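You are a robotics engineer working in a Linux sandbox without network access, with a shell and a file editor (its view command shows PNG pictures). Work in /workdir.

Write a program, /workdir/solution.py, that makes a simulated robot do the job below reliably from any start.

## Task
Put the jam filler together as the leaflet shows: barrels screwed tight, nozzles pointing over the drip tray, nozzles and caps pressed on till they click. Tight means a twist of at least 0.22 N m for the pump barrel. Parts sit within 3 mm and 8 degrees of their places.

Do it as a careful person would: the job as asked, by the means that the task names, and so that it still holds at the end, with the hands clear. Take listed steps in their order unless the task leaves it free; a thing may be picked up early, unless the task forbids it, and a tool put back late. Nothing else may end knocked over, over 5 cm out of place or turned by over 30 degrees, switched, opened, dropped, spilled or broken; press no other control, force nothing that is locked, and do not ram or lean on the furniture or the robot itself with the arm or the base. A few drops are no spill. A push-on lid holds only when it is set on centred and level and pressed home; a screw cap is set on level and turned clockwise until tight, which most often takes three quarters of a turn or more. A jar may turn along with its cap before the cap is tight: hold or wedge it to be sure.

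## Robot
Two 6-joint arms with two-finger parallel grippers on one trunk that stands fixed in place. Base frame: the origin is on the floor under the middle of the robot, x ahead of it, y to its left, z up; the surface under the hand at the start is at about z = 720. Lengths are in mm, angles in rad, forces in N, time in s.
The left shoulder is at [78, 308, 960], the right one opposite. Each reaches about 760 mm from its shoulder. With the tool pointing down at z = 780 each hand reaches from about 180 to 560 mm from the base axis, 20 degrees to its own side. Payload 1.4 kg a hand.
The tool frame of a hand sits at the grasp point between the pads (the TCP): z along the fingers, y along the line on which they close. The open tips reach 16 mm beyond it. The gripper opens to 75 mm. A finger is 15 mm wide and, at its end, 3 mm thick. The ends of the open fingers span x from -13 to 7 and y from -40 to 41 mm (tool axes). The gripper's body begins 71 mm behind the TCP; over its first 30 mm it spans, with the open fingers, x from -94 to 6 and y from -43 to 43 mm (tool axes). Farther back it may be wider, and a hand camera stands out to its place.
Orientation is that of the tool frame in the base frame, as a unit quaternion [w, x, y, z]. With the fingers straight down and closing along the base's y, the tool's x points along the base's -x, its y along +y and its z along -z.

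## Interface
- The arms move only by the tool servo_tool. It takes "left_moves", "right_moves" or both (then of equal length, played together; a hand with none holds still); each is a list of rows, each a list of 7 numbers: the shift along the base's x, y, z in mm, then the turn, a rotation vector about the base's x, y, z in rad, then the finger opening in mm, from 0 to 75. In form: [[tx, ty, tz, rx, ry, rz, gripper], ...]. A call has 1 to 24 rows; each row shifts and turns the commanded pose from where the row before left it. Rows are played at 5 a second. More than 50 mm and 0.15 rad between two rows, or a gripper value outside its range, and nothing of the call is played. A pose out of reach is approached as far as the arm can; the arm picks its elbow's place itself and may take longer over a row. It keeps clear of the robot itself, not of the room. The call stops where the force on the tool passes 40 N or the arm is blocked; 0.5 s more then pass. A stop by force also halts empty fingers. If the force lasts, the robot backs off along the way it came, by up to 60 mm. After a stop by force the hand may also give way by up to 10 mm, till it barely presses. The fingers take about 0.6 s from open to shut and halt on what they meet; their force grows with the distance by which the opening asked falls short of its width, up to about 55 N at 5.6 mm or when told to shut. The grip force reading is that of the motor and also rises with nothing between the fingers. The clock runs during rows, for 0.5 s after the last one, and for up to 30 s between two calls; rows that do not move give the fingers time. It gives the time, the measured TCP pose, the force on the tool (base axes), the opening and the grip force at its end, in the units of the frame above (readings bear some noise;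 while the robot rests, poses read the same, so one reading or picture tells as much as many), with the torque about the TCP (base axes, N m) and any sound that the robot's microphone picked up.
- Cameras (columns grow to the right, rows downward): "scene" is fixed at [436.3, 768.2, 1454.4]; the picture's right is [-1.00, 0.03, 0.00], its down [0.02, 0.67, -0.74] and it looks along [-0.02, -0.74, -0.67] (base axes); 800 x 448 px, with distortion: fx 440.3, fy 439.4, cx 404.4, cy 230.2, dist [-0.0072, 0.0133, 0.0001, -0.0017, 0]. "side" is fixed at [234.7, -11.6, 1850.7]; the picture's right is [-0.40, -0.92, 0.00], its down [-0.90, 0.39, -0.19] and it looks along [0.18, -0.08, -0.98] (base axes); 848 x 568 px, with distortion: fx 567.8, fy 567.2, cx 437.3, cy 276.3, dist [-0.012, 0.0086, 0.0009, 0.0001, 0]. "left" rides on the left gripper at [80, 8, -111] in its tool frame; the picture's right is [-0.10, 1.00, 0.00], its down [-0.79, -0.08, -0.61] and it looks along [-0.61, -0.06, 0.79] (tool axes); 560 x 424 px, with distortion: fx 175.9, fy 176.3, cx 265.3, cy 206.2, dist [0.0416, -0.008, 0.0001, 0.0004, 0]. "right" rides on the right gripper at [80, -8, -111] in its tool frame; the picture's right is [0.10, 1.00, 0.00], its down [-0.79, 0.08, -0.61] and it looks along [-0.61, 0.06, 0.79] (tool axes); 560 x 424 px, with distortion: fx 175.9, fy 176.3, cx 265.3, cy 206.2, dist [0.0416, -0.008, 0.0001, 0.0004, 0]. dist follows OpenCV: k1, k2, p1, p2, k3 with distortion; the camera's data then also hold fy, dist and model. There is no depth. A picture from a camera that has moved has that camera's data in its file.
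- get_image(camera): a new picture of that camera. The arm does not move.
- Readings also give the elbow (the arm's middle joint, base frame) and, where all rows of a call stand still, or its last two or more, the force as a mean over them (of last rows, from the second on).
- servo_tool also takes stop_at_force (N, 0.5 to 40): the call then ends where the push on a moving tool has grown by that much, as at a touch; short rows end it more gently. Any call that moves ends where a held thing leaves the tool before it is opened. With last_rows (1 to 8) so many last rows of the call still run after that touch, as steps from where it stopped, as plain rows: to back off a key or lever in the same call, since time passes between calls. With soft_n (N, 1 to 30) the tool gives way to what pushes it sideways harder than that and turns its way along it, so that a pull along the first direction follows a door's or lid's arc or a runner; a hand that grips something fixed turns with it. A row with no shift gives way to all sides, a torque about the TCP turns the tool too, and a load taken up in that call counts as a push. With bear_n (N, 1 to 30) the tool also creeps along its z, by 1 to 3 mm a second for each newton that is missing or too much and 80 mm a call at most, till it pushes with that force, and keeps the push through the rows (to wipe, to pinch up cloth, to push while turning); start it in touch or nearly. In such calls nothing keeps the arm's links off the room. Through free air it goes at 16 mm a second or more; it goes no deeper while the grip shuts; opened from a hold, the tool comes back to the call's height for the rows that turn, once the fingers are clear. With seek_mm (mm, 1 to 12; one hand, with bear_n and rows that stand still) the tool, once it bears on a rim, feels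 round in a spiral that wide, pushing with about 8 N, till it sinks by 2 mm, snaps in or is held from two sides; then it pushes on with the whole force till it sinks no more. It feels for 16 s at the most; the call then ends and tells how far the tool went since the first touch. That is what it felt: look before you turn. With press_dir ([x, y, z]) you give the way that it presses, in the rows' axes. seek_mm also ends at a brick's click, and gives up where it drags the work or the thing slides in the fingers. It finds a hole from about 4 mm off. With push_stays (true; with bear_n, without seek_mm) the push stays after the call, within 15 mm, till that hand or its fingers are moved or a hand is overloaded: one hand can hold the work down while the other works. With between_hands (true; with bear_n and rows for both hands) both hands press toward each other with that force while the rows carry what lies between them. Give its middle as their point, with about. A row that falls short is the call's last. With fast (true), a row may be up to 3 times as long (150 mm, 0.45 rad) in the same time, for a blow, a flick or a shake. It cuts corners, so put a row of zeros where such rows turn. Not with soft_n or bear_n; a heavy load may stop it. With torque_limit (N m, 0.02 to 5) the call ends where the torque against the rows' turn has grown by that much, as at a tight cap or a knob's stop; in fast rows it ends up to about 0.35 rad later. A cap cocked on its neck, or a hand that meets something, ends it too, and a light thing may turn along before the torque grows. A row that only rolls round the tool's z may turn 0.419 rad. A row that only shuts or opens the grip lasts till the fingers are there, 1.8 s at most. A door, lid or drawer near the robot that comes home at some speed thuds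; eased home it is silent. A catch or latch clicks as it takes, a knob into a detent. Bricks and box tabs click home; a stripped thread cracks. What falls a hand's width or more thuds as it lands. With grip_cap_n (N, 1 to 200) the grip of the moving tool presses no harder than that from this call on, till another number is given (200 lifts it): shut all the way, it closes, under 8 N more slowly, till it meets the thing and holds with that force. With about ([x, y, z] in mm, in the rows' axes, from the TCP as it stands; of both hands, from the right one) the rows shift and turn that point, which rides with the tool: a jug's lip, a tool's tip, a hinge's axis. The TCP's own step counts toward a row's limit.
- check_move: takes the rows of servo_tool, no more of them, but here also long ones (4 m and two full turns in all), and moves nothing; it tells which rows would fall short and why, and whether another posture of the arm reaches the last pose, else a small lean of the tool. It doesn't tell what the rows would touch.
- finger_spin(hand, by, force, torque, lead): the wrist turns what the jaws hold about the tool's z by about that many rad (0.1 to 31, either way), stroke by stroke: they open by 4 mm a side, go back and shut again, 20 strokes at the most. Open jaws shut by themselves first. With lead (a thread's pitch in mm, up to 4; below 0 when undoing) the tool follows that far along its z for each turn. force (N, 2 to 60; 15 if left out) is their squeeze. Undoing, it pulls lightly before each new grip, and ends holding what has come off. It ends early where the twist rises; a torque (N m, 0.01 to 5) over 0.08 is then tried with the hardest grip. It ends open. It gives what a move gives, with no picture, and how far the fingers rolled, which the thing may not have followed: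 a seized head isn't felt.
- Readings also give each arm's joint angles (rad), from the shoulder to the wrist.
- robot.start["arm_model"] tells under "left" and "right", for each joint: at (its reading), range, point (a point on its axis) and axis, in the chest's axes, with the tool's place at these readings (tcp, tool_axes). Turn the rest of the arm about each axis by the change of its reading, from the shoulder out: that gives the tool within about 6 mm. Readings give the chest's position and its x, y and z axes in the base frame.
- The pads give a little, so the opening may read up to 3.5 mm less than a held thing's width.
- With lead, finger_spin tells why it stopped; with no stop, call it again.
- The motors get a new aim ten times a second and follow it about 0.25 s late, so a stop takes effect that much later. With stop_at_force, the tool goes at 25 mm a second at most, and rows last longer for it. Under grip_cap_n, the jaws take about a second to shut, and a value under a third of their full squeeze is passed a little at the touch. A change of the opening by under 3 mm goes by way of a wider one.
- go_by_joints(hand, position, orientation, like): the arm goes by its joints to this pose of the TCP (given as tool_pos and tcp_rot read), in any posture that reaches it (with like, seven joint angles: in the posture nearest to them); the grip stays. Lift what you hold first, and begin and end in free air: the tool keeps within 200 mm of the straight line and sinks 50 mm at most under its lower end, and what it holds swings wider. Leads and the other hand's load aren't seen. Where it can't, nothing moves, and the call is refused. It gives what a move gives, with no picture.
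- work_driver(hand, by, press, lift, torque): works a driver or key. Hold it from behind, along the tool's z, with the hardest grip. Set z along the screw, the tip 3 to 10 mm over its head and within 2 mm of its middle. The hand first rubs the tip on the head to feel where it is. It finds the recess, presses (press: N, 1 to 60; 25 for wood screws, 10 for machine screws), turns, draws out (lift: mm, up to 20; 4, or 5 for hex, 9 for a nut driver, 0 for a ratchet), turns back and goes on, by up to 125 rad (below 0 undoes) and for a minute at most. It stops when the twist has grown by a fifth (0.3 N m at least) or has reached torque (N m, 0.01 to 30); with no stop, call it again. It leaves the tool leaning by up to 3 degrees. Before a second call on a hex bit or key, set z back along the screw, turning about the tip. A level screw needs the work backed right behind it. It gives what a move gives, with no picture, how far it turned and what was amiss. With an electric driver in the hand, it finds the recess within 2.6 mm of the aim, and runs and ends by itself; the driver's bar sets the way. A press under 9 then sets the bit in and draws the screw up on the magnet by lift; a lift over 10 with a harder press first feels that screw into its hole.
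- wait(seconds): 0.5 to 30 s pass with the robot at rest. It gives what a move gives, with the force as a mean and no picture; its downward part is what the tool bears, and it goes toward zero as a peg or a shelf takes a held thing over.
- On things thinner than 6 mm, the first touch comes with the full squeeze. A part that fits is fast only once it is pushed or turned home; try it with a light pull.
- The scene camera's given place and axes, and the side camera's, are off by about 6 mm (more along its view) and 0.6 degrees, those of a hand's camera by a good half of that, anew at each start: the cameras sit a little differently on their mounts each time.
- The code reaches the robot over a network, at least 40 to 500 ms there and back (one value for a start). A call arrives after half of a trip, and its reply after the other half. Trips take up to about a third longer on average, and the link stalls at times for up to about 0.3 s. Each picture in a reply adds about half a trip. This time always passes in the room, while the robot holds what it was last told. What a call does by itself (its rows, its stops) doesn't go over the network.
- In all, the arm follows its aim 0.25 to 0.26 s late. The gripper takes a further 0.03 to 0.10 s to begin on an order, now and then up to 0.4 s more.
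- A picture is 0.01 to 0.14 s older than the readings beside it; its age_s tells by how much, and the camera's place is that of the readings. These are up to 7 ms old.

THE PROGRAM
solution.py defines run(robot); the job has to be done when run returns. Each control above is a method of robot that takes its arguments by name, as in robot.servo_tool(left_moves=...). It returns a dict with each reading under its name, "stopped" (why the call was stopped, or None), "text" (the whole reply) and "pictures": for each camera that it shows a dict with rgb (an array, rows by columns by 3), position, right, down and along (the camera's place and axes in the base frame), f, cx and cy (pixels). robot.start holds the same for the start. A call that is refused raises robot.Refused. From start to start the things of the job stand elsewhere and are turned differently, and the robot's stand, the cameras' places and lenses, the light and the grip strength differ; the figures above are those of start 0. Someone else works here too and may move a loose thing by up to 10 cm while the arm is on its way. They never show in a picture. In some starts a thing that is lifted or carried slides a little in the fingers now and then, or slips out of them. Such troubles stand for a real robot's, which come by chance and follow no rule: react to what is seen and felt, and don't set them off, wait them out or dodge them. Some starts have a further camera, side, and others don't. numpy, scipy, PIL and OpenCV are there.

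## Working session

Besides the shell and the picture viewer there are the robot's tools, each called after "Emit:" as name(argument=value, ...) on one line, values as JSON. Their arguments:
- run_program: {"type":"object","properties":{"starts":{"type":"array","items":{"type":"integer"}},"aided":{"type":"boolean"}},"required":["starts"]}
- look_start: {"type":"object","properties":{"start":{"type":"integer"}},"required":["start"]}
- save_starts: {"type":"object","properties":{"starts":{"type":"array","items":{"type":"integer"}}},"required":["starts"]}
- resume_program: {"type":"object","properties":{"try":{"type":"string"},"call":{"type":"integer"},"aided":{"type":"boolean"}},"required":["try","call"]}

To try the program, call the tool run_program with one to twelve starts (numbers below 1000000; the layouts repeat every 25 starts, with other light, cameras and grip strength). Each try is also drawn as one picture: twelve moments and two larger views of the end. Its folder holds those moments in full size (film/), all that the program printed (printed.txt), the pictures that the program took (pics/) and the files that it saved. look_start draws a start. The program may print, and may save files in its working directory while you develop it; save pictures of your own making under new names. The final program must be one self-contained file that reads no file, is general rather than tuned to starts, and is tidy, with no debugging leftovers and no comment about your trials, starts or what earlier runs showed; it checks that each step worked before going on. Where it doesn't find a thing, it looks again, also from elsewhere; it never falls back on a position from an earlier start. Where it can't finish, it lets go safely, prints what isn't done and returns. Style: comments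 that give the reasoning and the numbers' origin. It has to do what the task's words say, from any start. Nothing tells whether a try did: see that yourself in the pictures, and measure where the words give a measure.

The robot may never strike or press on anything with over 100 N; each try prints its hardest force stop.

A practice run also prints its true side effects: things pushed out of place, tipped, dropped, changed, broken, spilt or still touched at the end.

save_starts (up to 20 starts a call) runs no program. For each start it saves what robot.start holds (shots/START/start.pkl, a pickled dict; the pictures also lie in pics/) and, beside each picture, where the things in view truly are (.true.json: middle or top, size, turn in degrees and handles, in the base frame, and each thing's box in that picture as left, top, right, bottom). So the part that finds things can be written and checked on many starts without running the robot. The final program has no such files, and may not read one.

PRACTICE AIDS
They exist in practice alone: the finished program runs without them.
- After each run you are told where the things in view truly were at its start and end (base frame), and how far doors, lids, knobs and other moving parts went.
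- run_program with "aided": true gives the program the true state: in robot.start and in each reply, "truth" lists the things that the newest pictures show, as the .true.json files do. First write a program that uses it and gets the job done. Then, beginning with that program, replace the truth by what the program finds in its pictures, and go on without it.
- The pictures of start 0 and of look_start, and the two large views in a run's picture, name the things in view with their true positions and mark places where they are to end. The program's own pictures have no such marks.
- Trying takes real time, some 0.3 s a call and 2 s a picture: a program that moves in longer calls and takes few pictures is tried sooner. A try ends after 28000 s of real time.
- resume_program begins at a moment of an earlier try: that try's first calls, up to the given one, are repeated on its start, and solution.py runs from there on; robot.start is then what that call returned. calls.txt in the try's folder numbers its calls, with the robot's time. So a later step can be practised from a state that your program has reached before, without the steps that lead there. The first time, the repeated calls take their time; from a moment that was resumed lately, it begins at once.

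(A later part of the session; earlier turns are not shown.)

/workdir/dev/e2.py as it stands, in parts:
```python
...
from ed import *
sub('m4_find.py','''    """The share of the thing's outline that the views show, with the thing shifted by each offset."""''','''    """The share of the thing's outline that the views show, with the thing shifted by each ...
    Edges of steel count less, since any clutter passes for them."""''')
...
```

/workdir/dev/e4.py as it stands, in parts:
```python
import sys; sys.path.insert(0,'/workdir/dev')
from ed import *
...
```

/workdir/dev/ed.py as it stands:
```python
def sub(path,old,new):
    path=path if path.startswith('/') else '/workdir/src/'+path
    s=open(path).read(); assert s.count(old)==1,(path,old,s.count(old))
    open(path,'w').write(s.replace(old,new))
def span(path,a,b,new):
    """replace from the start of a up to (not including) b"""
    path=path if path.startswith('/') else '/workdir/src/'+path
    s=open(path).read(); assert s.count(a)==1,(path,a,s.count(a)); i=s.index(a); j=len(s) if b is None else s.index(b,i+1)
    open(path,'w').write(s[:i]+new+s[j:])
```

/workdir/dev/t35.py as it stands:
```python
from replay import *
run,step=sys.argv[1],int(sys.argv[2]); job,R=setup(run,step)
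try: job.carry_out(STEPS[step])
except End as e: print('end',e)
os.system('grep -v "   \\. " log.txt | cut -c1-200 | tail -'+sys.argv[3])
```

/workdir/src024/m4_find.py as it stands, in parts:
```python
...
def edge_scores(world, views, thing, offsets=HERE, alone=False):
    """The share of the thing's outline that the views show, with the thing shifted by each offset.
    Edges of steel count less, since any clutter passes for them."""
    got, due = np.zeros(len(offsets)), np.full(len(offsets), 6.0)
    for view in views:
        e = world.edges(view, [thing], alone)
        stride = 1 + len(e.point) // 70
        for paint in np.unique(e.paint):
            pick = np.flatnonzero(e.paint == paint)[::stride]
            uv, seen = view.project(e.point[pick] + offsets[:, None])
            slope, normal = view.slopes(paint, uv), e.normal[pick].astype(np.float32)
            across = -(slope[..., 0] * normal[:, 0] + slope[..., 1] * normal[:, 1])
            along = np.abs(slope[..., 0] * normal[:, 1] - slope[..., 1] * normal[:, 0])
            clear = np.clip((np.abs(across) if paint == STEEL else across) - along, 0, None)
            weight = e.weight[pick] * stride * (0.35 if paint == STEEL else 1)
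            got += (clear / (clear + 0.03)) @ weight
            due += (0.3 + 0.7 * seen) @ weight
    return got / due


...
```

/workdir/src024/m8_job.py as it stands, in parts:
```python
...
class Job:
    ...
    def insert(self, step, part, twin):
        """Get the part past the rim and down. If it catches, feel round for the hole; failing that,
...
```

Emit:
run_program(starts=[150,151,152,154,155,159,160,163,164,165,166,172], aided=true)

```text
start 150: the program ran to its end; ended at 975 s after 570 calls; force stops 0; side effects: none; picture: runs/024_start150/film.png
truly, at the start (base frame, mm): drip tray middle [428.0, -446.0, 729.0], turned 161.0 degrees; pump valve middle [651.0, 127.0, 730.0], turned 143.0 degrees; seal ring middle [562.0, 221.0, 724.0], turned 20.0 degrees; piston middle [477.0, 92.0, 769.0], turned -19.0 degrees; pump valve middle [653.0, 61.0, 730.0], turned 76.0 degrees; seal ring middle [642.0, 222.0, 724.0], turned -45.0 degrees; piston middle [580.0, 140.0, 769.0], turned 22.0 degrees; push bar middle [349.0, -51.0, 732.0], turned -97.0 degrees; jam hopper middle [643.0, -284.0, 787.0], turned -77.0 degrees; follower plate middle [419.0, -278.0, 750.0], turned 171.0 degrees; hopper lid middle [578.0, 357.0, 736.0], turned -137.0 degrees; pump barrel middle [674.0, -129.0, 755.0], turned -10.0 degrees; piston cap middle [410.0, 259.0, 731.0], turned -8.0 degrees; filling nozzle middle [531.0, -253.0, 747.0], turned -77.0 degrees; pump barrel middle [347.0, 246.0, 755.0], turned -29.0 degrees; piston cap middle [340.0, -274.0, 731.0], turned 107.0 degrees
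truly, at the end (base frame, mm): drip tray middle [427.0, -50.0, 740.0], turned -90.0 degrees; pump valve middle [514.0, 10.0, 775.0], turned 121.0 degrees; seal ring middle [515.0, 9.0, 769.0], turned -10.0 degrees; piston middle [477.0, 92.0, 769.0], turned -19.0 degrees; pump valve middle [514.0, -110.0, 775.0], turned 59.0 degrees; seal ring middle [515.0, -111.0, 769.0], turned -83.0 degrees; piston middle [580.0, 140.0, 769.0], turned 22.0 degrees; push bar middle [349.0, -51.0, 732.0], turned -97.0 degrees; jam hopper middle [643.0, -284.0, 787.0], turned -77.0 degrees; follower plate middle [419.0, -278.0, 750.0], turned 171.0 degrees; hopper lid middle [578.0, 357.0, 736.0], turned -137.0 degrees; pump barrel middle [704.0, -220.0, 743.0], turned 25.0 degrees; piston cap middle [410.0, 259.0, 731.0], turned -8.0 degrees; filling nozzle middle [448.0, -72.0, 784.0], turned -89.0 degrees; pump barrel middle [515.0, 10.0, 808.0], turned -74.0 degrees; piston cap middle [340.0, -274.0, 731.0], turned 107.0 degrees
barrel: the barrel slipped out of the fingers
barrel: the barrel isn't to be seen
barrel: the barrel isn't to be seen
barrel: the barrel isn't to be seen
barrel: the barrel isn't to be seen
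barrel: the barrel isn't to be seen
barrel: the barrel isn't to be seen
barrel: the barrel isn't to be seen
Not done: barrel, piston, piston, bar, cap, cap, hopper, follower, lid

start 151: the program ran to its end; ended at 1474 s after 807 calls; force stops 0; side effects: none; picture: runs/024_start151/film.png
truly, at the start (base frame, mm): drip tray middle [369.0, -256.0, 729.0], turned -89.0 degrees; pump valve middle [589.0, 124.0, 730.0], turned 113.0 degrees; seal ring middle [600.0, 286.0, 724.0], turned 9.0 degrees; piston middle [529.0, 280.0, 769.0], turned -9.0 degrees; pump valve middle [338.0, 189.0, 730.0], turned 88.0 degrees; seal ring middle [463.0, 145.0, 724.0], turned 75.0 degrees; piston middle [669.0, 217.0, 769.0], turned -102.0 degrees; push bar middle [334.0, -38.0, 732.0], turned -83.0 degrees; jam hopper middle [650.0, -264.0, 787.0], turned -94.0 degrees; follower plate middle [455.0, -304.0, 750.0], turned -93.0 degrees; hopper lid middle [507.0, 412.0, 736.0], turned 106.0 degrees; pump barrel middle [440.0, 221.0, 755.0], turned -25.0 degrees; piston cap middle [534.0, 164.0, 731.0], turned 0.0 degrees; filling nozzle middle [552.0, -202.0, 747.0], turned -94.0 degrees; pump barrel middle [666.0, 122.0, 755.0], turned 154.0 degrees; piston cap middle [346.0, 103.0, 731.0], turned 73.0 degrees
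truly, at the end (base frame, mm): drip tray middle [426.0, -50.0, 740.0], turned -90.0 degrees; pump valve middle [516.0, -110.0, 775.0], turned 92.0 degrees; seal ring middle [516.0, 9.0, 769.0], turned -6.0 degrees; piston middle [521.0, 6.0, 837.0], turned -36.0 degrees; pump valve middle [514.0, 10.0, 775.0], turned 80.0 degrees; seal ring middle [515.0, -110.0, 769.0], turned 60.0 degrees; piston middle [359.0, 223.0, 731.0], turned -105.0 degrees; push bar middle [334.0, -38.0, 732.0], turned -83.0 degrees; jam hopper middle [650.0, -264.0, 787.0], turned -94.0 degrees; follower plate middle [455.0, -304.0, 750.0], turned -93.0 degrees; hopper lid middle [507.0, 412.0, 736.0], turned 106.0 degrees; pump barrel middle [515.0, 10.0, 808.0], turned -7.0 degrees; piston cap middle [534.0, 164.0, 731.0], turned 0.0 degrees; filling nozzle middle [448.0, -72.0, 784.0], turned -89.0 degrees; pump barrel middle [515.0, -110.0, 808.0], turned 123.0 degrees; piston cap middle [346.0, 103.0, 731.0], turned 73.0 degrees
barrel: the barrel slipped out of the fingers
barrel: the barrel isn't where it was
piston: the piston slipped out of the fingers
piston: the piston doesn't sit in its place
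piston: the filler isn't where it was
piston: the piston can't be set in as it is held
piston: the piston isn't where it was
piston: the piston isn't to be seen
piston: the piston isn't to be seen
piston: the piston isn't to be seen
Not done: piston, piston, bar, cap, cap, hopper, follower, lid

start 152: the program ran to its end; ended at 1814 s after 961 calls; force stops 0; side effects: none; picture: runs/024_start152/film.png
truly, at the start (base frame, mm): drip tray middle [361.0, -215.0, 729.0], turned -90.0 degrees; pump valve middle [634.0, 246.0, 730.0], turned 67.0 degrees; seal ring middle [328.0, 100.0, 724.0], turned -172.0 degrees; piston middle [616.0, 294.0, 769.0], turned -93.0 degrees; pump valve middle [310.0, -8.0, 730.0], turned -178.0 degrees; seal ring middle [489.0, 323.0, 724.0], turned 113.0 degrees; piston middle [644.0, 148.0, 769.0], turned 90.0 degrees; push bar middle [351.0, -17.0, 732.0], turned -89.0 degrees; jam hopper middle [645.0, -249.0, 787.0], turned -101.0 degrees; follower plate middle [446.0, -203.0, 750.0], turned -95.0 degrees; hopper lid middle [353.0, 411.0, 736.0], turned -92.0 degrees; pump barrel middle [359.0, 230.0, 755.0], turned 88.0 degrees; piston cap middle [554.0, 191.0, 731.0], turned 10.0 degrees; filling nozzle middle [555.0, -175.0, 747.0], turned -101.0 degrees; pump barrel middle [447.0, 207.0, 755.0], turned -84.0 degrees; piston cap middle [296.0, -163.0, 731.0], turned -168.0 degrees
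truly, at the end (base frame, mm): drip tray middle [425.0, 1.0, 740.0], turned -91.0 degrees; pump valve middle [515.0, -60.0, 775.0], turned -13.0 degrees; seal ring middle [515.0, 60.0, 769.0], turned -165.0 degrees; piston middle [521.0, 64.0, 837.0], turned -79.0 degrees; pump valve middle [516.0, 60.0, 775.0], turned -165.0 degrees; seal ring middle [515.0, -59.0, 769.0], turned 75.0 degrees; piston middle [355.0, -295.0, 731.0], turned 55.0 degrees; push bar middle [351.0, -17.0, 732.0], turned -89.0 degrees; jam hopper middle [645.0, -249.0, 787.0], turned -101.0 degrees; follower plate middle [446.0, -203.0, 750.0], turned -95.0 degrees; hopper lid middle [353.0, 411.0, 736.0], turned -92.0 degrees; pump barrel middle [515.0, 60.0, 808.0], turned 66.0 degrees; piston cap middle [554.0, 191.0, 731.0], turned 10.0 degrees; filling nozzle middle [448.0, -22.0, 784.0], turned -90.0 degrees; pump barrel middle [515.0, -60.0, 808.0], turned -112.0 degrees; piston cap middle [296.0, -163.0, 731.0], turned -168.0 degrees
piston: the piston doesn't sit in its place
piston: the piston doesn't go in
piston: the right hand met something
piston: the piston doesn't go in
piston: the piston isn't where it was
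piston: the piston isn't to be seen
piston: the piston isn't to be seen
piston: the piston isn't to be seen
Not done: piston, piston, bar, cap, cap, hopper, follower, lid

start 154: the program ran to its end; ended at 1215 s after 735 calls; force stops 0; side effects: none; picture: runs/024_start154/film.png
truly, at the start (base frame, mm): drip tray middle [346.0, -260.0, 729.0], turned -91.0 degrees; pump valve middle [317.0, 147.0, 730.0], turned -71.0 degrees; seal ring middle [404.0, 121.0, 724.0], turned 152.0 degrees; piston middle [672.0, 149.0, 769.0], turned 165.0 degrees; pump valve middle [587.0, 248.0, 730.0], turned 21.0 degrees; seal ring middle [583.0, 318.0, 724.0], turned -19.0 degrees; piston middle [672.0, 76.0, 769.0], turned -95.0 degrees; push bar middle [351.0, -44.0, 732.0], turned -84.0 degrees; jam hopper middle [650.0, -279.0, 787.0], turned -95.0 degrees; follower plate middle [451.0, -226.0, 750.0], turned -79.0 degrees; hopper lid middle [439.0, 315.0, 736.0], turned -88.0 degrees; pump barrel middle [566.0, 170.0, 755.0], turned -34.0 degrees; piston cap middle [312.0, 92.0, 731.0], turned 158.0 degrees; filling nozzle middle [553.0, -215.0, 747.0], turned -95.0 degrees; pump barrel middle [486.0, 203.0, 755.0], turned -160.0 degrees; piston cap middle [450.0, -318.0, 731.0], turned -110.0 degrees
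truly, at the end (base frame, mm): drip tray middle [425.0, -50.0, 740.0], turned -90.0 degrees; pump valve middle [514.0, 10.0, 775.0], turned -93.0 degrees; seal ring middle [516.0, 10.0, 769.0], turned 137.0 degrees; piston middle [516.0, 10.0, 836.0], turned 150.0 degrees; pump valve middle [515.0, -109.0, 775.0], turned -18.0 degrees; seal ring middle [516.0, -110.0, 769.0], turned -57.0 degrees; piston middle [515.0, -111.0, 836.0], turned -117.0 degrees; push bar middle [515.0, -50.0, 874.0], turned -90.0 degrees; jam hopper middle [589.0, -50.0, 824.0], turned -82.0 degrees; follower plate middle [590.0, -48.0, 841.0], turned -57.0 degrees; hopper lid middle [588.0, -49.0, 891.0], turned -125.0 degrees; pump barrel middle [515.0, -110.0, 808.0], turned -70.0 degrees; piston cap middle [515.0, -111.0, 881.0], turned 121.0 degrees; filling nozzle middle [448.0, -72.0, 784.0], turned -89.0 degrees; pump barrel middle [515.0, 10.0, 808.0], turned 170.0 degrees; piston cap middle [516.0, 10.0, 881.0], turned -71.0 degrees
barrel: the hopper isn't where it was

start 155: the program ran to its end; ended at 1692 s after 908 calls; force stops 0; side effects: none; picture: runs/024_start155/film.png
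truly, at the start (base frame, mm): drip tray middle [309.0, -275.0, 729.0], turned -79.0 degrees; pump valve middle [311.0, -163.0, 730.0], turned -72.0 degrees; seal ring middle [404.0, 243.0, 724.0], turned -91.0 degrees; piston middle [492.0, 274.0, 769.0], turned -87.0 degrees; pump valve middle [365.0, 192.0, 730.0], turned 5.0 degrees; seal ring middle [306.0, 226.0, 724.0], turned -159.0 degrees; piston middle [544.0, 217.0, 769.0], turned 48.0 degrees; push bar middle [304.0, -52.0, 732.0], turned -88.0 degrees; jam hopper middle [580.0, -270.0, 787.0], turned -90.0 degrees; follower plate middle [407.0, -270.0, 750.0], turned -90.0 degrees; hopper lid middle [377.0, 369.0, 736.0], turned 81.0 degrees; pump barrel middle [680.0, 242.0, 755.0], turned 180.0 degrees; piston cap middle [429.0, 148.0, 731.0], turned -133.0 degrees; filling nozzle middle [478.0, -215.0, 747.0], turned -90.0 degrees; pump barrel middle [530.0, 128.0, 755.0], turned -8.0 degrees; piston cap middle [377.0, 122.0, 731.0], turned 131.0 degrees
truly, at the end (base frame, mm): drip tray middle [376.0, -49.0, 740.0], turned -90.0 degrees; pump valve middle [464.0, 10.0, 775.0], turned -64.0 degrees; seal ring middle [464.0, 10.0, 769.0], turned -120.0 degrees; piston middle [305.0, -207.0, 769.0], turned -82.0 degrees; pump valve middle [466.0, -111.0, 775.0], turned -32.0 degrees; seal ring middle [465.0, -110.0, 769.0], turned 165.0 degrees; piston middle [471.0, 13.0, 838.0], turned 20.0 degrees; push bar middle [304.0, -52.0, 732.0], turned -88.0 degrees; jam hopper middle [580.0, -270.0, 787.0], turned -90.0 degrees; follower plate middle [407.0, -270.0, 750.0], turned -90.0 degrees; hopper lid middle [377.0, 369.0, 736.0], turned 81.0 degrees; pump barrel middle [465.0, -110.0, 808.0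], turned 137.0 degrees; piston cap middle [429.0, 148.0, 731.0], turned -133.0 degrees; filling nozzle middle [398.0, -72.0, 784.0], turned -90.0 degrees; pump barrel middle [465.0, 10.0, 808.0], turned -35.0 degrees; piston cap middle [377.0, 122.0, 731.0], turned 131.0 degrees
ring: the hopper isn't where it was
piston: the piston doesn't sit in its place
piston: the left hand met something
piston: the left hand met something
piston: the piston doesn't go in
piston: the right hand met something
piston: the right hand met something
piston: the right hand met something
piston: the right hand met something
Not done: piston, piston, bar, cap, cap, hopper, follower, lid

start 159: the program ran to its end; ended at 1738 s after 974 calls; force stops 0; side effects: none; picture: runs/024_start159/film.png
truly, at the start (base frame, mm): drip tray middle [380.0, -310.0, 729.0], turned -30.0 degrees; pump valve middle [293.0, 374.0, 730.0], turned -30.0 degrees; seal ring middle [369.0, 374.0, 724.0], turned -29.0 degrees; piston middle [642.0, 126.0, 769.0], turned -123.0 degrees; pump valve middle [258.0, -12.0, 730.0], turned 130.0 degrees; seal ring middle [425.0, 244.0, 724.0], turned 46.0 degrees; piston middle [283.0, 439.0, 769.0], turned -37.0 degrees; push bar middle [305.0, 13.0, 732.0], turned -88.0 degrees; jam hopper middle [604.0, -178.0, 787.0], turned -87.0 degrees; follower plate middle [386.0, -127.0, 750.0], turned -105.0 degrees; hopper lid middle [501.0, 480.0, 736.0], turned -77.0 degrees; pump barrel middle [331.0, 240.0, 755.0], turned 2.0 degrees; piston cap middle [287.0, 147.0, 731.0], turned 22.0 degrees; filling nozzle middle [500.0, -127.0, 747.0], turned -87.0 degrees; pump barrel middle [522.0, 332.0, 755.0], turned -131.0 degrees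; piston cap middle [296.0, -172.0, 731.0], turned -135.0 degrees
truly, at the end (base frame, mm): drip tray middle [377.0, 51.0, 740.0], turned 90.0 degrees; pump valve middle [465.0, -10.0, 775.0], turned -93.0 degrees; seal ring middle [465.0, -9.0, 769.0], turned -82.0 degrees; piston middle [372.0, 221.0, 731.0], turned -99.0 degrees; pump valve middle [465.0, 110.0, 775.0], turned 167.0 degrees; seal ring middle [465.0, 110.0, 769.0], turned 31.0 degrees; piston middle [471.0, 105.0, 838.0], turned -110.0 degrees; push bar middle [305.0, 13.0, 732.0], turned -88.0 degrees; jam hopper middle [604.0, -178.0, 787.0], turned -87.0 degrees; follower plate middle [386.0, -127.0, 750.0], turned -105.0 degrees; hopper lid middle [501.0, 480.0, 736.0], turned -77.0 degrees; pump barrel middle [465.0, -10.0, 808.0], turned -38.0 degrees; piston cap middle [287.0, 147.0, 731.0], turned 22.0 degrees; filling nozzle middle [398.0, 28.0, 784.0], turned -90.0 degrees; pump barrel middle [465.0, 110.0, 808.0], turned -167.0 degrees; piston cap middle [296.0, -172.0, 731.0], turned -135.0 degrees
valve: the valve isn't where it was
valve: the valve wasn't gripped as meant
piston: the piston doesn't sit in its place
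piston: the left hand met something
piston: the left hand can't reach there
piston: the piston doesn't go in
piston: the piston isn't where it was
piston: the piston isn't to be seen
piston: the piston isn't to be seen
piston: the piston isn't to be seen
Not done: piston, piston, bar, cap, cap, hopper, follower, lid

start 160: the program ran to its end; ended at 1199 s after 793 calls; force stops 0; side effects: none; picture: runs/024_start160/film.png
truly, at the start (base frame, mm): drip tray middle [347.0, -225.0, 729.0], turned -88.0 degrees; pump valve middle [534.0, 138.0, 730.0], turned -62.0 degrees; seal ring middle [613.0, 157.0, 724.0], turned 52.0 degrees; piston middle [672.0, 64.0, 769.0], turned -94.0 degrees; pump valve middle [553.0, 333.0, 730.0], turned 32.0 degrees; seal ring middle [679.0, 301.0, 724.0], turned 98.0 degrees; piston middle [415.0, 286.0, 769.0], turned -176.0 degrees; push bar middle [342.0, 79.0, 732.0], turned 86.0 degrees; jam hopper middle [652.0, -225.0, 787.0], turned -85.0 degrees; follower plate middle [449.0, -206.0, 750.0], turned -88.0 degrees; hopper lid middle [554.0, 459.0, 736.0], turned 65.0 degrees; pump barrel middle [515.0, 210.0, 755.0], turned 68.0 degrees; piston cap middle [414.0, 214.0, 731.0], turned -114.0 degrees; filling nozzle middle [546.0, -178.0, 747.0], turned -85.0 degrees; pump barrel middle [610.0, 232.0, 755.0], turned 168.0 degrees; piston cap middle [374.0, -336.0, 731.0], turned -46.0 degrees
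truly, at the end (base frame, mm): drip tray middle [427.0, 1.0, 740.0], turned -90.0 degrees; pump valve middle [515.0, -59.0, 775.0], turned -99.0 degrees; seal ring middle [514.0, -60.0, 769.0], turned -8.0 degrees; piston middle [516.0, -60.0, 836.0], turned -109.0 degrees; pump valve middle [516.0, 60.0, 775.0], turned -5.0 degrees; seal ring middle [514.0, 60.0, 769.0], turned 60.0 degrees; piston middle [515.0, 61.0, 836.0], turned 169.0 degrees; push bar middle [516.0, 0.0, 874.0], turned 91.0 degrees; jam hopper middle [588.0, 1.0, 824.0], turned -61.0 degrees; follower plate middle [586.0, 0.0, 841.0], turned -74.0 degrees; hopper lid middle [589.0, 1.0, 891.0], turned 19.0 degrees; pump barrel middle [515.0, 60.0, 808.0], turned 37.0 degrees; piston cap middle [515.0, 61.0, 881.0], turned -122.0 degrees; filling nozzle middle [448.0, -22.0, 784.0], turned -90.0 degrees; pump barrel middle [515.0, -60.0, 808.0], turned 131.0 degrees; piston cap middle [516.0, -60.0, 881.0], turned -16.0 degrees
barrel: the filler isn't where it was
barrel: the filler isn't where it was
barrel: the filler isn't where it was

start 163: the program ran to its end; ended at 1873 s after 917 calls; force stops 0; side effects: none; picture: runs/024_start163/film.png
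truly, at the start (base frame, mm): drip tray middle [317.0, -274.0, 729.0], turned -53.0 degrees; pump valve middle [432.0, 66.0, 730.0], turned 125.0 degrees; seal ring middle [316.0, 132.0, 724.0], turned -151.0 degrees; piston middle [621.0, -186.0, 769.0], turned 154.0 degrees; pump valve middle [551.0, 122.0, 730.0], turned -4.0 degrees; seal ring middle [626.0, 61.0, 724.0], turned -85.0 degrees; piston middle [554.0, 184.0, 769.0], turned 10.0 degrees; push bar middle [301.0, -73.0, 732.0], turned -98.0 degrees; jam hopper middle [580.0, -320.0, 787.0], turned -90.0 degrees; follower plate middle [377.0, -464.0, 750.0], turned -17.0 degrees; hopper lid middle [447.0, 251.0, 736.0], turned 169.0 degrees; pump barrel middle [287.0, 209.0, 755.0], turned -85.0 degrees; piston cap middle [514.0, 61.0, 731.0], turned 112.0 degrees; filling nozzle middle [478.0, -265.0, 747.0], turned -90.0 degrees; pump barrel middle [602.0, 308.0, 755.0], turned 176.0 degrees; piston cap middle [409.0, -271.0, 731.0], turned 165.0 degrees
truly, at the end (base frame, mm): drip tray middle [381.0, -107.0, 740.0], turned -87.0 degrees; pump valve middle [467.0, -44.0, 775.0], turned 112.0 degrees; seal ring middle [467.0, -44.0, 769.0], turned -156.0 degrees; piston middle [324.0, -268.0, 769.0], turned -167.0 degrees; pump valve middle [472.0, -164.0, 775.0], turned -31.0 degrees; seal ring middle [471.0, -163.0, 769.0], turned -105.0 degrees; piston middle [469.0, -36.0, 837.0], turned -25.0 degrees; push bar middle [301.0, -73.0, 732.0], turned -98.0 degrees; jam hopper middle [580.0, -320.0, 787.0], turned -90.0 degrees; follower plate middle [377.0, -464.0, 750.0], turned -17.0 degrees; hopper lid middle [447.0, 251.0, 736.0], turned 169.0 degrees; pump barrel middle [471.0, -164.0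, 808.0], turned -141.0 degrees; piston cap middle [514.0, 61.0, 731.0], turned 112.0 degrees; filling nozzle middle [403.0, -128.0, 784.0], turned -88.0 degrees; pump barrel middle [467.0, -44.0, 808.0], turned 126.0 degrees; piston cap middle [409.0, -271.0, 731.0], turned 165.0 degrees
barrel: the barrel isn't where it was
barrel: the barrel isn't where it was
barrel: the right hand met something
piston: the piston doesn't sit in its place
piston: the right hand met something
piston: the right hand met something
piston: the right hand met something
piston: the right hand met something
piston: the piston doesn't go in
piston: the right hand met something
piston: the right hand met something
Not done: piston, piston, bar, cap, cap, hopper, follower, lid

start 164: the program ran to its end; ended at 1382 s after 863 calls; force stops 0; side effects: none; picture: runs/024_start164/film.png
truly, at the start (base frame, mm): drip tray middle [449.0, -236.0, 729.0], turned -15.0 degrees; pump valve middle [458.0, 354.0, 730.0], turned -165.0 degrees; seal ring middle [310.0, 482.0, 724.0], turned 24.0 degrees; piston middle [635.0, 133.0, 769.0], turned -94.0 degrees; pump valve middle [296.0, 240.0, 730.0], turned -79.0 degrees; seal ring middle [402.0, 362.0, 724.0], turned -96.0 degrees; piston middle [637.0, 260.0, 769.0], turned -62.0 degrees; push bar middle [298.0, 121.0, 732.0], turned -77.0 degrees; jam hopper middle [601.0, -81.0, 787.0], turned -83.0 degrees; follower plate middle [371.0, -77.0, 750.0], turned -85.0 degrees; hopper lid middle [550.0, 604.0, 736.0], turned 176.0 degrees; pump barrel middle [349.0, 295.0, 755.0], turned 179.0 degrees; piston cap middle [457.0, 494.0, 731.0], turned -14.0 degrees; filling nozzle middle [493.0, -39.0, 747.0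], turned -83.0 degrees; pump barrel middle [587.0, 452.0, 755.0], turned 136.0 degrees; piston cap middle [357.0, 6.0, 731.0], turned -171.0 degrees
truly, at the end (base frame, mm): drip tray middle [375.0, 149.0, 740.0], turned 90.0 degrees; pump valve middle [465.0, 210.0, 775.0], turned 172.0 degrees; seal ring middle [466.0, 90.0, 769.0], turned -37.0 degrees; piston middle [465.0, 89.0, 836.0], turned -116.0 degrees; pump valve middle [466.0, 90.0, 775.0], turned -72.0 degrees; seal ring middle [464.0, 210.0, 769.0], turned -126.0 degrees; piston middle [465.0, 209.0, 836.0], turned -78.0 degrees; push bar middle [465.0, 149.0, 874.0], turned -90.0 degrees; jam hopper middle [601.0, -81.0, 787.0], turned -83.0 degrees; follower plate middle [371.0, -77.0, 750.0], turned -86.0 degrees; hopper lid middle [550.0, 604.0, 736.0], turned 176.0 degrees; pump barrel middle [465.0, 210.0, 808.0], turned 131.0 degrees; piston cap middle [465.0, 209.0, 881.0], turned -51.0 degrees; filling nozzle middle [398.0, 172.0, 784.0], turned -91.0 degrees; pump barrel middle [465.0, 90.0, 808.0], turned 85.0 degrees; piston cap middle [383.0, -61.0, 737.0], turned -165.0 degrees
tray: the left hand met something on its way
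tray: the left hand met something on its way
tray: the left hand met something on its way
tray: the left hand met something on its way
barrel: the filler isn't where it was
barrel: the left hand met something on its way
cap: the cap slipped out of the fingers
cap: the cap isn't to be seen
cap: the left hand met something on its way
cap: the cap isn't to be seen
cap: the cap isn't to be seen
cap: the cap isn't to be seen
cap: the cap isn't to be seen
cap: the cap isn't to be seen
cap: the cap isn't to be seen
Not done: cap, hopper, follower, lid

start 165: the program ran to its end; ended at 1317 s after 702 calls; force stops 0; side effects: none; picture: runs/024_start165/film.png
truly, at the start (base frame, mm): drip tray middle [331.0, -120.0, 729.0], turned -64.0 degrees; pump valve middle [641.0, 201.0, 730.0], turned -88.0 degrees; seal ring middle [343.0, 471.0, 724.0], turned -50.0 degrees; piston middle [512.0, 256.0, 769.0], turned 70.0 degrees; pump valve middle [306.0, 335.0, 730.0], turned -73.0 degrees; seal ring middle [393.0, 245.0, 724.0], turned -159.0 degrees; piston middle [592.0, 358.0, 769.0], turned -120.0 degrees; push bar middle [272.0, 158.0, 732.0], turned 78.0 degrees; jam hopper middle [580.0, -120.0, 787.0], turned -90.0 degrees; follower plate middle [495.0, -310.0, 750.0], turned 73.0 degrees; hopper lid middle [458.0, 529.0, 736.0], turned 23.0 degrees; pump barrel middle [392.0, 325.0, 755.0], turned 92.0 degrees; piston cap middle [514.0, 435.0, 731.0], turned -111.0 degrees; filling nozzle middle [478.0, -65.0, 747.0], turned -90.0 degrees; pump barrel middle [483.0, 342.0, 755.0], turned -102.0 degrees; piston cap middle [310.0, -20.0, 731.0], turned 87.0 degrees
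truly, at the end (base frame, mm): drip tray middle [377.0, 99.0, 740.0], turned -90.0 degrees; pump valve middle [465.0, 40.0, 775.0], turned -124.0 degrees; seal ring middle [465.0, 160.0, 769.0], turned -101.0 degrees; piston middle [466.0, 159.0, 836.0], turned 47.0 degrees; pump valve middle [465.0, 160.0, 775.0], turned -147.0 degrees; seal ring middle [466.0, 40.0, 769.0], turned -138.0 degrees; piston middle [602.0, 238.0, 731.0], turned -72.0 degrees; push bar middle [272.0, 158.0, 732.0], turned 78.0 degrees; jam hopper middle [580.0, -120.0, 787.0], turned -90.0 degrees; follower plate middle [495.0, -310.0, 750.0], turned 73.0 degrees; hopper lid middle [458.0, 529.0, 736.0], turned 23.0 degrees; pump barrel middle [465.0, 40.0, 808.0], turned -26.0 degrees; piston cap middle [514.0, 435.0, 731.0], turned -111.0 degrees; filling nozzle middle [398.0, 122.0, 784.0], turned -90.0 degrees; pump barrel middle [465.0, 160.0, 808.0], turned -152.0 degrees; piston cap middle [310.0, -20.0, 731.0], turned 87.0 degrees
barrel: the barrel isn't where it was
piston: the piston doesn't sit in its place
piston: the piston slipped out of the fingers
piston: the piston isn't to be seen
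piston: the piston isn't to be seen
piston: the piston isn't to be seen
piston: the piston isn't to be seen
piston: the piston isn't to be seen
piston: the piston isn't to be seen
Not done: piston, piston, bar, cap, cap, hopper, follower, lid

start 166: the program ran to its end; ended at 1546 s after 921 calls; force stops 0; side effects: none; picture: runs/024_start166/film.png
truly, at the start (base frame, mm): drip tray middle [320.0, -268.0, 729.0], turned 118.0 degrees; pump valve middle [313.0, 363.0, 730.0], turned 146.0 degrees; seal ring middle [492.0, 236.0, 724.0], turned 121.0 degrees; piston middle [510.0, 313.0, 769.0], turned -106.0 degrees; pump valve middle [273.0, 240.0, 730.0], turned -102.0 degrees; seal ring middle [389.0, 287.0, 724.0], turned -98.0 degrees; piston middle [324.0, 297.0, 769.0], turned -34.0 degrees; push bar middle [284.0, 49.0, 732.0], turned -82.0 degrees; jam hopper middle [600.0, -165.0, 787.0], turned -84.0 degrees; follower plate middle [353.0, -136.0, 750.0], turned 36.0 degrees; hopper lid middle [410.0, 393.0, 736.0], turned -90.0 degrees; pump barrel middle [415.0, 489.0, 755.0], turned 56.0 degrees; piston cap middle [353.0, 214.0, 731.0], turned -69.0 degrees; filling nozzle middle [493.0, -122.0, 747.0], turned -84.0 degrees; pump barrel middle [619.0, 285.0, 755.0], turned 122.0 degrees; piston cap middle [407.0, -342.0, 731.0], turned 12.0 degrees
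truly, at the end (base frame, mm): drip tray middle [376.0, 51.0, 740.0], turned 91.0 degrees; pump valve middle [464.0, 109.0, 775.0], turned 108.0 degrees; seal ring middle [465.0, -10.0, 769.0], turned 91.0 degrees; piston middle [413.0, 265.0, 731.0], turned -85.0 degrees; pump valve middle [465.0, -10.0, 775.0], turned -66.0 degrees; seal ring middle [465.0, 108.0, 769.0], turned -121.0 degrees; piston middle [473.0, 109.0, 837.0], turned -47.0 degrees; push bar middle [284.0, 49.0, 732.0], turned -82.0 degrees; jam hopper middle [600.0, -165.0, 787.0], turned -84.0 degrees; follower plate middle [353.0, -136.0, 750.0], turned 36.0 degrees; hopper lid middle [410.0, 393.0, 736.0], turned -90.0 degrees; pump barrel middle [465.0, 110.0, 808.0], turned -2.0 degrees; piston cap middle [353.0, 214.0, 731.0], turned -69.0 degrees; filling nozzle middle [398.0, 71.0, 784.0], turned -90.0 degrees; pump barrel middle [465.0, -10.0, 808.0], turned 86.0 degrees; piston cap middle [407.0, -342.0, 731.0], turned 12.0 degrees
piston: the piston doesn't sit in its place
piston: the piston doesn't go in
piston: the left hand met something
piston: the left hand can't reach there
piston: the piston can't be set in as it is held
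piston: the piston isn't where it was
piston: the piston isn't to be seen
piston: the piston isn't to be seen
Not done: piston, piston, bar, cap, cap, hopper, follower, lid

start 172: the program ran to its end; ended at 1182 s after 760 calls; force stops 0; side effects: none; picture: runs/024_start172/film.png
truly, at the start (base frame, mm): drip tray middle [407.0, -192.0, 729.0], turned -101.0 degrees; pump valve middle [515.0, 332.0, 730.0], turned -92.0 degrees; seal ring middle [451.0, 359.0, 724.0], turned -74.0 degrees; piston middle [732.0, 210.0, 769.0], turned -175.0 degrees; pump valve middle [451.0, 432.0, 730.0], turned -35.0 degrees; seal ring middle [370.0, 258.0, 724.0], turned -127.0 degrees; piston middle [564.0, 256.0, 769.0], turned -67.0 degrees; push bar middle [376.0, 70.0, 732.0], turned 96.0 degrees; jam hopper middle [679.0, -160.0, 787.0], turned -95.0 degrees; follower plate middle [511.0, -313.0, 750.0], turned 74.0 degrees; hopper lid middle [612.0, 421.0, 736.0], turned 22.0 degrees; pump barrel middle [648.0, 262.0, 755.0], turned -55.0 degrees; piston cap middle [440.0, 246.0, 731.0], turned -81.0 degrees; filling nozzle middle [583.0, -97.0, 747.0], turned -95.0 degrees; pump barrel middle [745.0, 378.0, 755.0], turned -131.0 degrees; piston cap middle [385.0, -80.0, 731.0], turned -2.0 degrees
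truly, at the end (base frame, mm): drip tray middle [477.0, 52.0, 740.0], turned -90.0 degrees; pump valve middle [564.0, -10.0, 775.0], turned -130.0 degrees; seal ring middle [565.0, -10.0, 769.0], turned -111.0 degrees; piston middle [564.0, -10.0, 836.0], turned 162.0 degrees; pump valve middle [564.0, 110.0, 775.0], turned -79.0 degrees; seal ring middle [566.0, 110.0, 769.0], turned -143.0 degrees; piston middle [566.0, 110.0, 836.0], turned -67.0 degrees; push bar middle [376.0, 70.0, 732.0], turned 96.0 degrees; jam hopper middle [679.0, -160.0, 787.0], turned -95.0 degrees; follower plate middle [511.0, -313.0, 750.0], turned 74.0 degrees; hopper lid middle [612.0, 421.0, 736.0], turned 22.0 degrees; pump barrel middle [565.0, 110.0, 808.0], turned -84.0 degrees; piston cap middle [440.0, 246.0, 731.0], turned -81.0 degrees; filling nozzle middle [498.0, 28.0, 784.0], turned -90.0 degrees; pump barrel middle [565.0, -10.0, 808.0], turned -176.0 degrees; piston cap middle [385.0, -80.0, 731.0], turned -2.0 degrees
piston: the piston doesn't sit in its place
piston: the piston isn't to be seen
piston: the piston isn't to be seen
piston: the piston isn't to be seen
piston: the piston isn't to be seen
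piston: the piston isn't to be seen
piston: the piston isn't to be seen
piston: the piston isn't to be seen
Not done: piston, bar, cap, cap, hopper, follower, lid
```

```bash
cd /workdir/dev; export OMP_NUM_THREADS=1 OPENBLAS_NUM_THREADS=1; grep -h -B2 "TROUBLE the piston doesn't sit" ../runs/024_start1{52,72}/log.txt | cut -c1-170; cat > e5.py <<'E'
import sys; sys.path.insert(0,'/workdir/dev')
from ed import *
sub('m4_find.py','''    Edges of steel count less, since any clutter passes for them."""
    got, due = np.zeros(len(offsets)), np.full(len(offsets), 6.0)''','''    Edges of steel count less, since any clutter passes for them, and a very short outline proves little."""
    got, due, length = np.zeros((3, len(offsets)))''')
sub('m4_find.py','''            weight = e.weight[pick] * stride * (0.35 if paint == STEEL else 1)
            got += (clear / (clear + 0.03)) @ weight
            due += (0.3 + 0.7 * seen) @ weight
    return got / due''','''            worth, shown = 0.35 if paint == STEEL else 1, (0.3 + 0.7 * seen) @ e.weight[pick] * stride
            got += worth * (clear / (clear + 0.03)) @ e.weight[pick] * stride
            due += worth * shown
            length += shown
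    return got / (due + 1e-9) * length / (length + 6)''')
E
python e5.py; python t35.py 024_start172 10 3; cd ../runs; for r in 160 163 164 165 159; do echo "-- $r"; grep -n -B3 "TROUBLE" 024_start$r/log.txt | grep -v "   \. \|vantage\|trace\|socket\|find \|^--" | grep -v -i "piston" | cut -c1-190 | head -16; done
```

```text
489   left 30/0.31 t858 off[-0.   0.2] z67.2 lean[-0.  -0.3] part 30/0.60 filler 0.72/369 L0   | d[-3.3  1.1] z67 tilt0
491   left 31/0.27 t860 off[-0.1  0. ] z67.5 lean[-0.1 -0.2] part 31/0.63 filler 0.73/343 L0   | d[-3.1  1.1] z67 tilt0
491 TROUBLE the piston doesn't sit in its place [([515.0, 60.0, 836.0], [787.0, 885.0], 0), ([644.0, 148.0, 769.0], [720.0, 818.0], 0)]
--
568   left 25/0.30 t822 off[-0.3 -0.3] z64.1 lean[-0.1  0.2] part 25/0.64 filler 0.81/250 L0   | d[7.1 6.6] z67 tilt0
570   left 28/0.24 t823 off[-0.4 -0.2] z64.1 lean[-0.1  0.2] part 27/0.71 filler 0.77/173 L0   | d[7.2 6.6] z67 tilt0
570 TROUBLE the piston doesn't sit in its place [([564.0, -10.0, 836.0], [787.0, 885.0], 0), ([566.0, 110.0, 836.0], [787.0, 885.0], 0)]
562   lowered t817 off[ 2.7 -1.9] z70.3 lean[-0.8  0.4] part 58/0.86 filler 0.76/190 L0 F[-0.2, 0.5, 1.3] w12.5  | d[4.7 8.4] z70 tilt1
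564   rested t818 off[ 1.6 -1.5] z68.1 lean[-0.5  0.1] part 17/0.93 filler 0.85/266 L0 F[2.2, -2.3, 0.0] w12.5  | d[5.5 7.6] z68 tilt1
568   left 25/0.41 t822 off[-0.3 -0.3] z64.1 lean[-0.1  0.2] part 25/0.64 filler 0.81/250 L0   | d[7.1 6.6] z67 tilt0
-- 160
265-397   left 75/0.78 t595 off[ 0.5 -0.5] z60.7 lean[-0.3  0.4] part 75/0.81 filler 0.79/226 L0   | d[ 4.8 -1.6] z62 tilt0
266-397 ### screw right tilt 10 from 99 to -39
267-402    no match right
268:402 TROUBLE the filler isn't where it was [([515.0, 60.0, 808.0], [773.0, 843.0], 0), ([515.0, -60.0, 817.0], [782.0, 852.0], 0)]
274-415 ### screw right tilt 10 from 99 to -39
275-417    no match right
276:417 TROUBLE the filler isn't where it was [([515.0, 60.0, 808.0], [773.0, 843.0], 0), ([515.0, -60.0, 817.0], [782.0, 852.0], 0)]
282-430 ### screw right tilt 10 from 99 to -39
283-432    no match right
284:432 TROUBLE the filler isn't where it was [([515.0, 60.0, 808.0], [773.0, 843.0], 0), ([515.0, -60.0, 817.0], [782.0, 852.0], 0)]
-- 163
217-339 == cp 8
218-339 ### 8 barrel right tilt 25 cost 0.5 at [289.1 206.1 720.3]
219-344   LOW barrel part 69/0.00 filler 0.00/0 L0 refined 0.09 [-21.    4.5] 
220:344 TROUBLE the barrel isn't where it was [([340.0, 137.0, 755.0], [720.0, 790.0], 0), ([465.0, -40.0, 808.0], [773.0, 843.0], 0)]
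228-357 ### 8 barrel left tilt 35 cost 0.9 at [464.2 495.6 720. ]
229-359    no match left
230-359   LOW barrel part 0/0.00 filler 0.00/0 L9 refined 0.32 [18.   4.5] 
231:359 TROUBLE the barrel isn't where it was [([340.0, 137.0, 755.0], [720.0, 790.0], 0), ([465.0, -40.0, 808.0], [773.0, 843.0], 0)]
258-397   sought t751 off[-3.3 -2.9] z64.0 lean[2.3 0.6] part 57/0.65 filler 0.76/298 L0 F[-5.8, 4.3, 0.4] w39.9  | d[0.4 5.5] z62 tilt0
259-399   rested t752 off[-1.1 -0.8] z64.3 lean[-2.2 -0.7] part 59/0.54 filler 0.78/288 L0 F[-4.6, 2.8, 1.8] w39.9  | d[0.4 4.5] z62 tilt0
261:403 TROUBLE the right hand met something [([471.0, -163.0, 818.0], [783.0, 853.0], 0), ([466.0, -43.0, 808.0], [773.0, 843.0], 0)]
302-524   rested t1002 off[-0.3  1. ] z67.5 lean[-0.1 -0.1] part 20/0.80 filler 0.76/328 L0 F[2.7, -3.0, 1.9] w12.4  | d[-1.8  3. ] z67 tilt1
303-528   left 30/0.28 t1006 off[0.3 0.4] z68.3 lean[0.2 0.2] part 30/0.66 filler 0.74/366 L0   | d[-2.7  3.3] z67 tilt0
304-530   left 29/0.32 t1009 off[0.2 0.6] z68.4 lean[0.1 0.3] part 29/0.72 filler 0.75/346 L0   | d[-2.6  3. ] z67 tilt0
336-581     home 6 [[3.5, 2.9, 3.0]] [6.4 7.  7. ] q3 1.40
337:583 TROUBLE the right hand met something [([465.0, -47.0, 913.0], [863.0, 962.0], 1), ([469.0, -35.0, 837.0], [785.0, 889.0], 13)]
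-- 164
18-15    short far as the arm can: row 15 (row 15: joint 4 at its end (1 is at the shoulder); short by 10.0 mm and 0.017 rad)
19:15 TROUBLE the left hand met something on its way [([449.0, -236.0, 729.0], [720.0, 738.0], 0)]
26-29    short far as the arm can: row 15 (row 15: joint 4 at its end (1 is at the shoulder); short by 20.0 mm and 0.035 rad)
27:29 TROUBLE the left hand met something on its way [([449.0, -236.0, 729.0], [720.0, 738.0], 0)]
34-43    short far as the arm can: row 15 (row 15: joint 4 at its end (1 is at the shoulder); short by 10.0 mm and 0.017 rad)
35:43 TROUBLE the left hand met something on its way [([449.0, -236.0, 729.0], [720.0, 738.0], 0)]
42-57    short far as the arm can: row 15 (row 15: joint 4 at its end (1 is at the shoulder); short by 10.0 mm and 0.017 rad)
43:57 TROUBLE the left hand met something on its way [([449.0, -236.0, 729.0], [720.0, 738.0], 0)]
276-427   left 75/0.82 t631 off[ 0.1 -0.2] z60.7 lean[0. 0.] part 75/0.81 filler 0.79/231 L0   | d[0.2 4.1] z62 tilt0
277-427 ### screw left tilt 5 from 39 to -99
278-429    no match left
279:429 TROUBLE the filler isn't where it was [([465.0, 210.0, 808.0], [773.0, 843.0], 0), ([465.0, 90.0, 817.0], [782.0, 852.0], 0)]
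280-432    short far as the arm can: row 15 (row 15: joint 4 at its end (1 is at the shoulder); short by 10.0 mm and 0.017 rad)
281:432 TROUBLE the left hand met something on its way [([465.0, 210.0, 808.0], [773.0, 843.0], 0), ([465.0, 90.0, 817.0], [782.0, 852.0], 0)]
371-626     home 1 [[0.4, 0.9, -0.2]] [ 0.8  0.8 -2.6] q3 1.50
372-630    stop stopped in row 12 (left hand): the held thing left the tool; the commanded pose is now the
-- 165
217-345 == cp 8
218-345 ### 8 barrel left tilt 10 cost 0.1 at [389.9 325.1 720. ]
219-347   LOW barrel part 63/0.00 filler 0.66/263 L0 refined 0.04 [-22.5  22.5] 
220:347 TROUBLE the barrel isn't where it was [([381.0, 415.0, 755.0], [720.0, 790.0], 0), ([465.0, 160.0, 808.0], [773.0, 843.0], 0)]
278-495   rested t884 off[ 0.4 -0.3] z67.7 lean[ 0.2 -0.2] part 24/0.79 filler 0.72/332 L0 F[0.6, -0.7, 3.1] w12.9  | d[ 0.9 -1.2] z67 tilt0
279-498   left 32/0.31 t888 off[-0.1  0.1] z67.9 lean[-0. -0.] part 33/0.58 filler 0.70/355 L0   | d[ 1.5 -1.7] z67 tilt0
280-500   left 28/0.25 t890 off[-0.3  0.1] z68.4 lean[-0.3  0.2] part 28/0.70 filler 0.73/353 L0   | d[ 2.  -1.9] z67 tilt0
304-536     home 1 [[0.8, 0.5, -1.3]] [ 1.1  1.2 -2.7] q3 0.93
305-540    stop stopped in row 14 (left hand): the held thing left the tool; the commanded pose is now the
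306-540    heard thud
-- 159
123-150 == cp 4
124-150 ### 4 valve left tilt 15 cost 2.4 at [289.3 370.3 720.5]
125-152   LOW valve part 23/0.00 filler 0.33/0 L0 refined 0.00 [-24. -24.] 
126:152 TROUBLE the valve isn't where it was [([346.0, 417.0, 730.0], [720.0, 740.0], 0), ([465.0, 110.0, 775.0], [765.0, 785.0], 0)]
138-170     home 2 [[0.4, -0.8, 0.8]] [ 1.8 -0.3 -1.3] q3 2.18
140-172     home 1 [[-0.6, -0.1, 1.1]] [ 1.3 -0.4 -0.5] q3 2.19
141:174 TROUBLE the valve wasn't gripped as meant [([370.0, 437.0, 730.0], [720.0, 740.0], 0), ([465.0, 110.0, 775.0], [765.0, 785.0], 0)]
310-540   rested t893 off[ 0.2 -0.6] z69.1 lean[0.  0.1] part 21/0.89 filler 0.80/363 L0 F[-1.7, 1.0, -1.2] w12.5  | d[4.  3.8] z69 tilt0
311-544   left 33/0.29 t896 off[-0.2 -0.2] z67.7 lean[-0.1 -0.1] part 33/0.68 filler 0.78/398 L0   | d[4.7 3.6] z67 tilt0
312-546   left 29/0.25 t898 off[-0.3 -0.2] z68.0 lean[-0.3  0. ] part 29/0.68 filler 0.79/378 L0   | d[4.9 3.6] z67 tilt0
374-631     home 6 [[2.5, 0.7, 3.0]] [ 2.7 -2.4  7. ] q3 1.75
375:633 TROUBLE the left hand met something [([464.0, 111.0, 913.0], [863.0, 963.0], 3), ([472.0, 103.0, 837.0], [784.0, 890.0], 14)]
467-743    stop stopped in row 4 (left hand): the force on the tool changed by as much as was asked; the c
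468-744    stop stopped in row 5 (left hand): the force on the tool changed by as much as was asked; the c
469-745    stop stopped in row 3 (left hand): the force on the tool changed by as much as was asked; the c
470:745 TROUBLE the left hand can't reach there [([455.0, 108.0, 879.0], [828.0, 930.0], 44), ([473.0, 108.0, 837.0], [786.0, 889.0], 11)]
```

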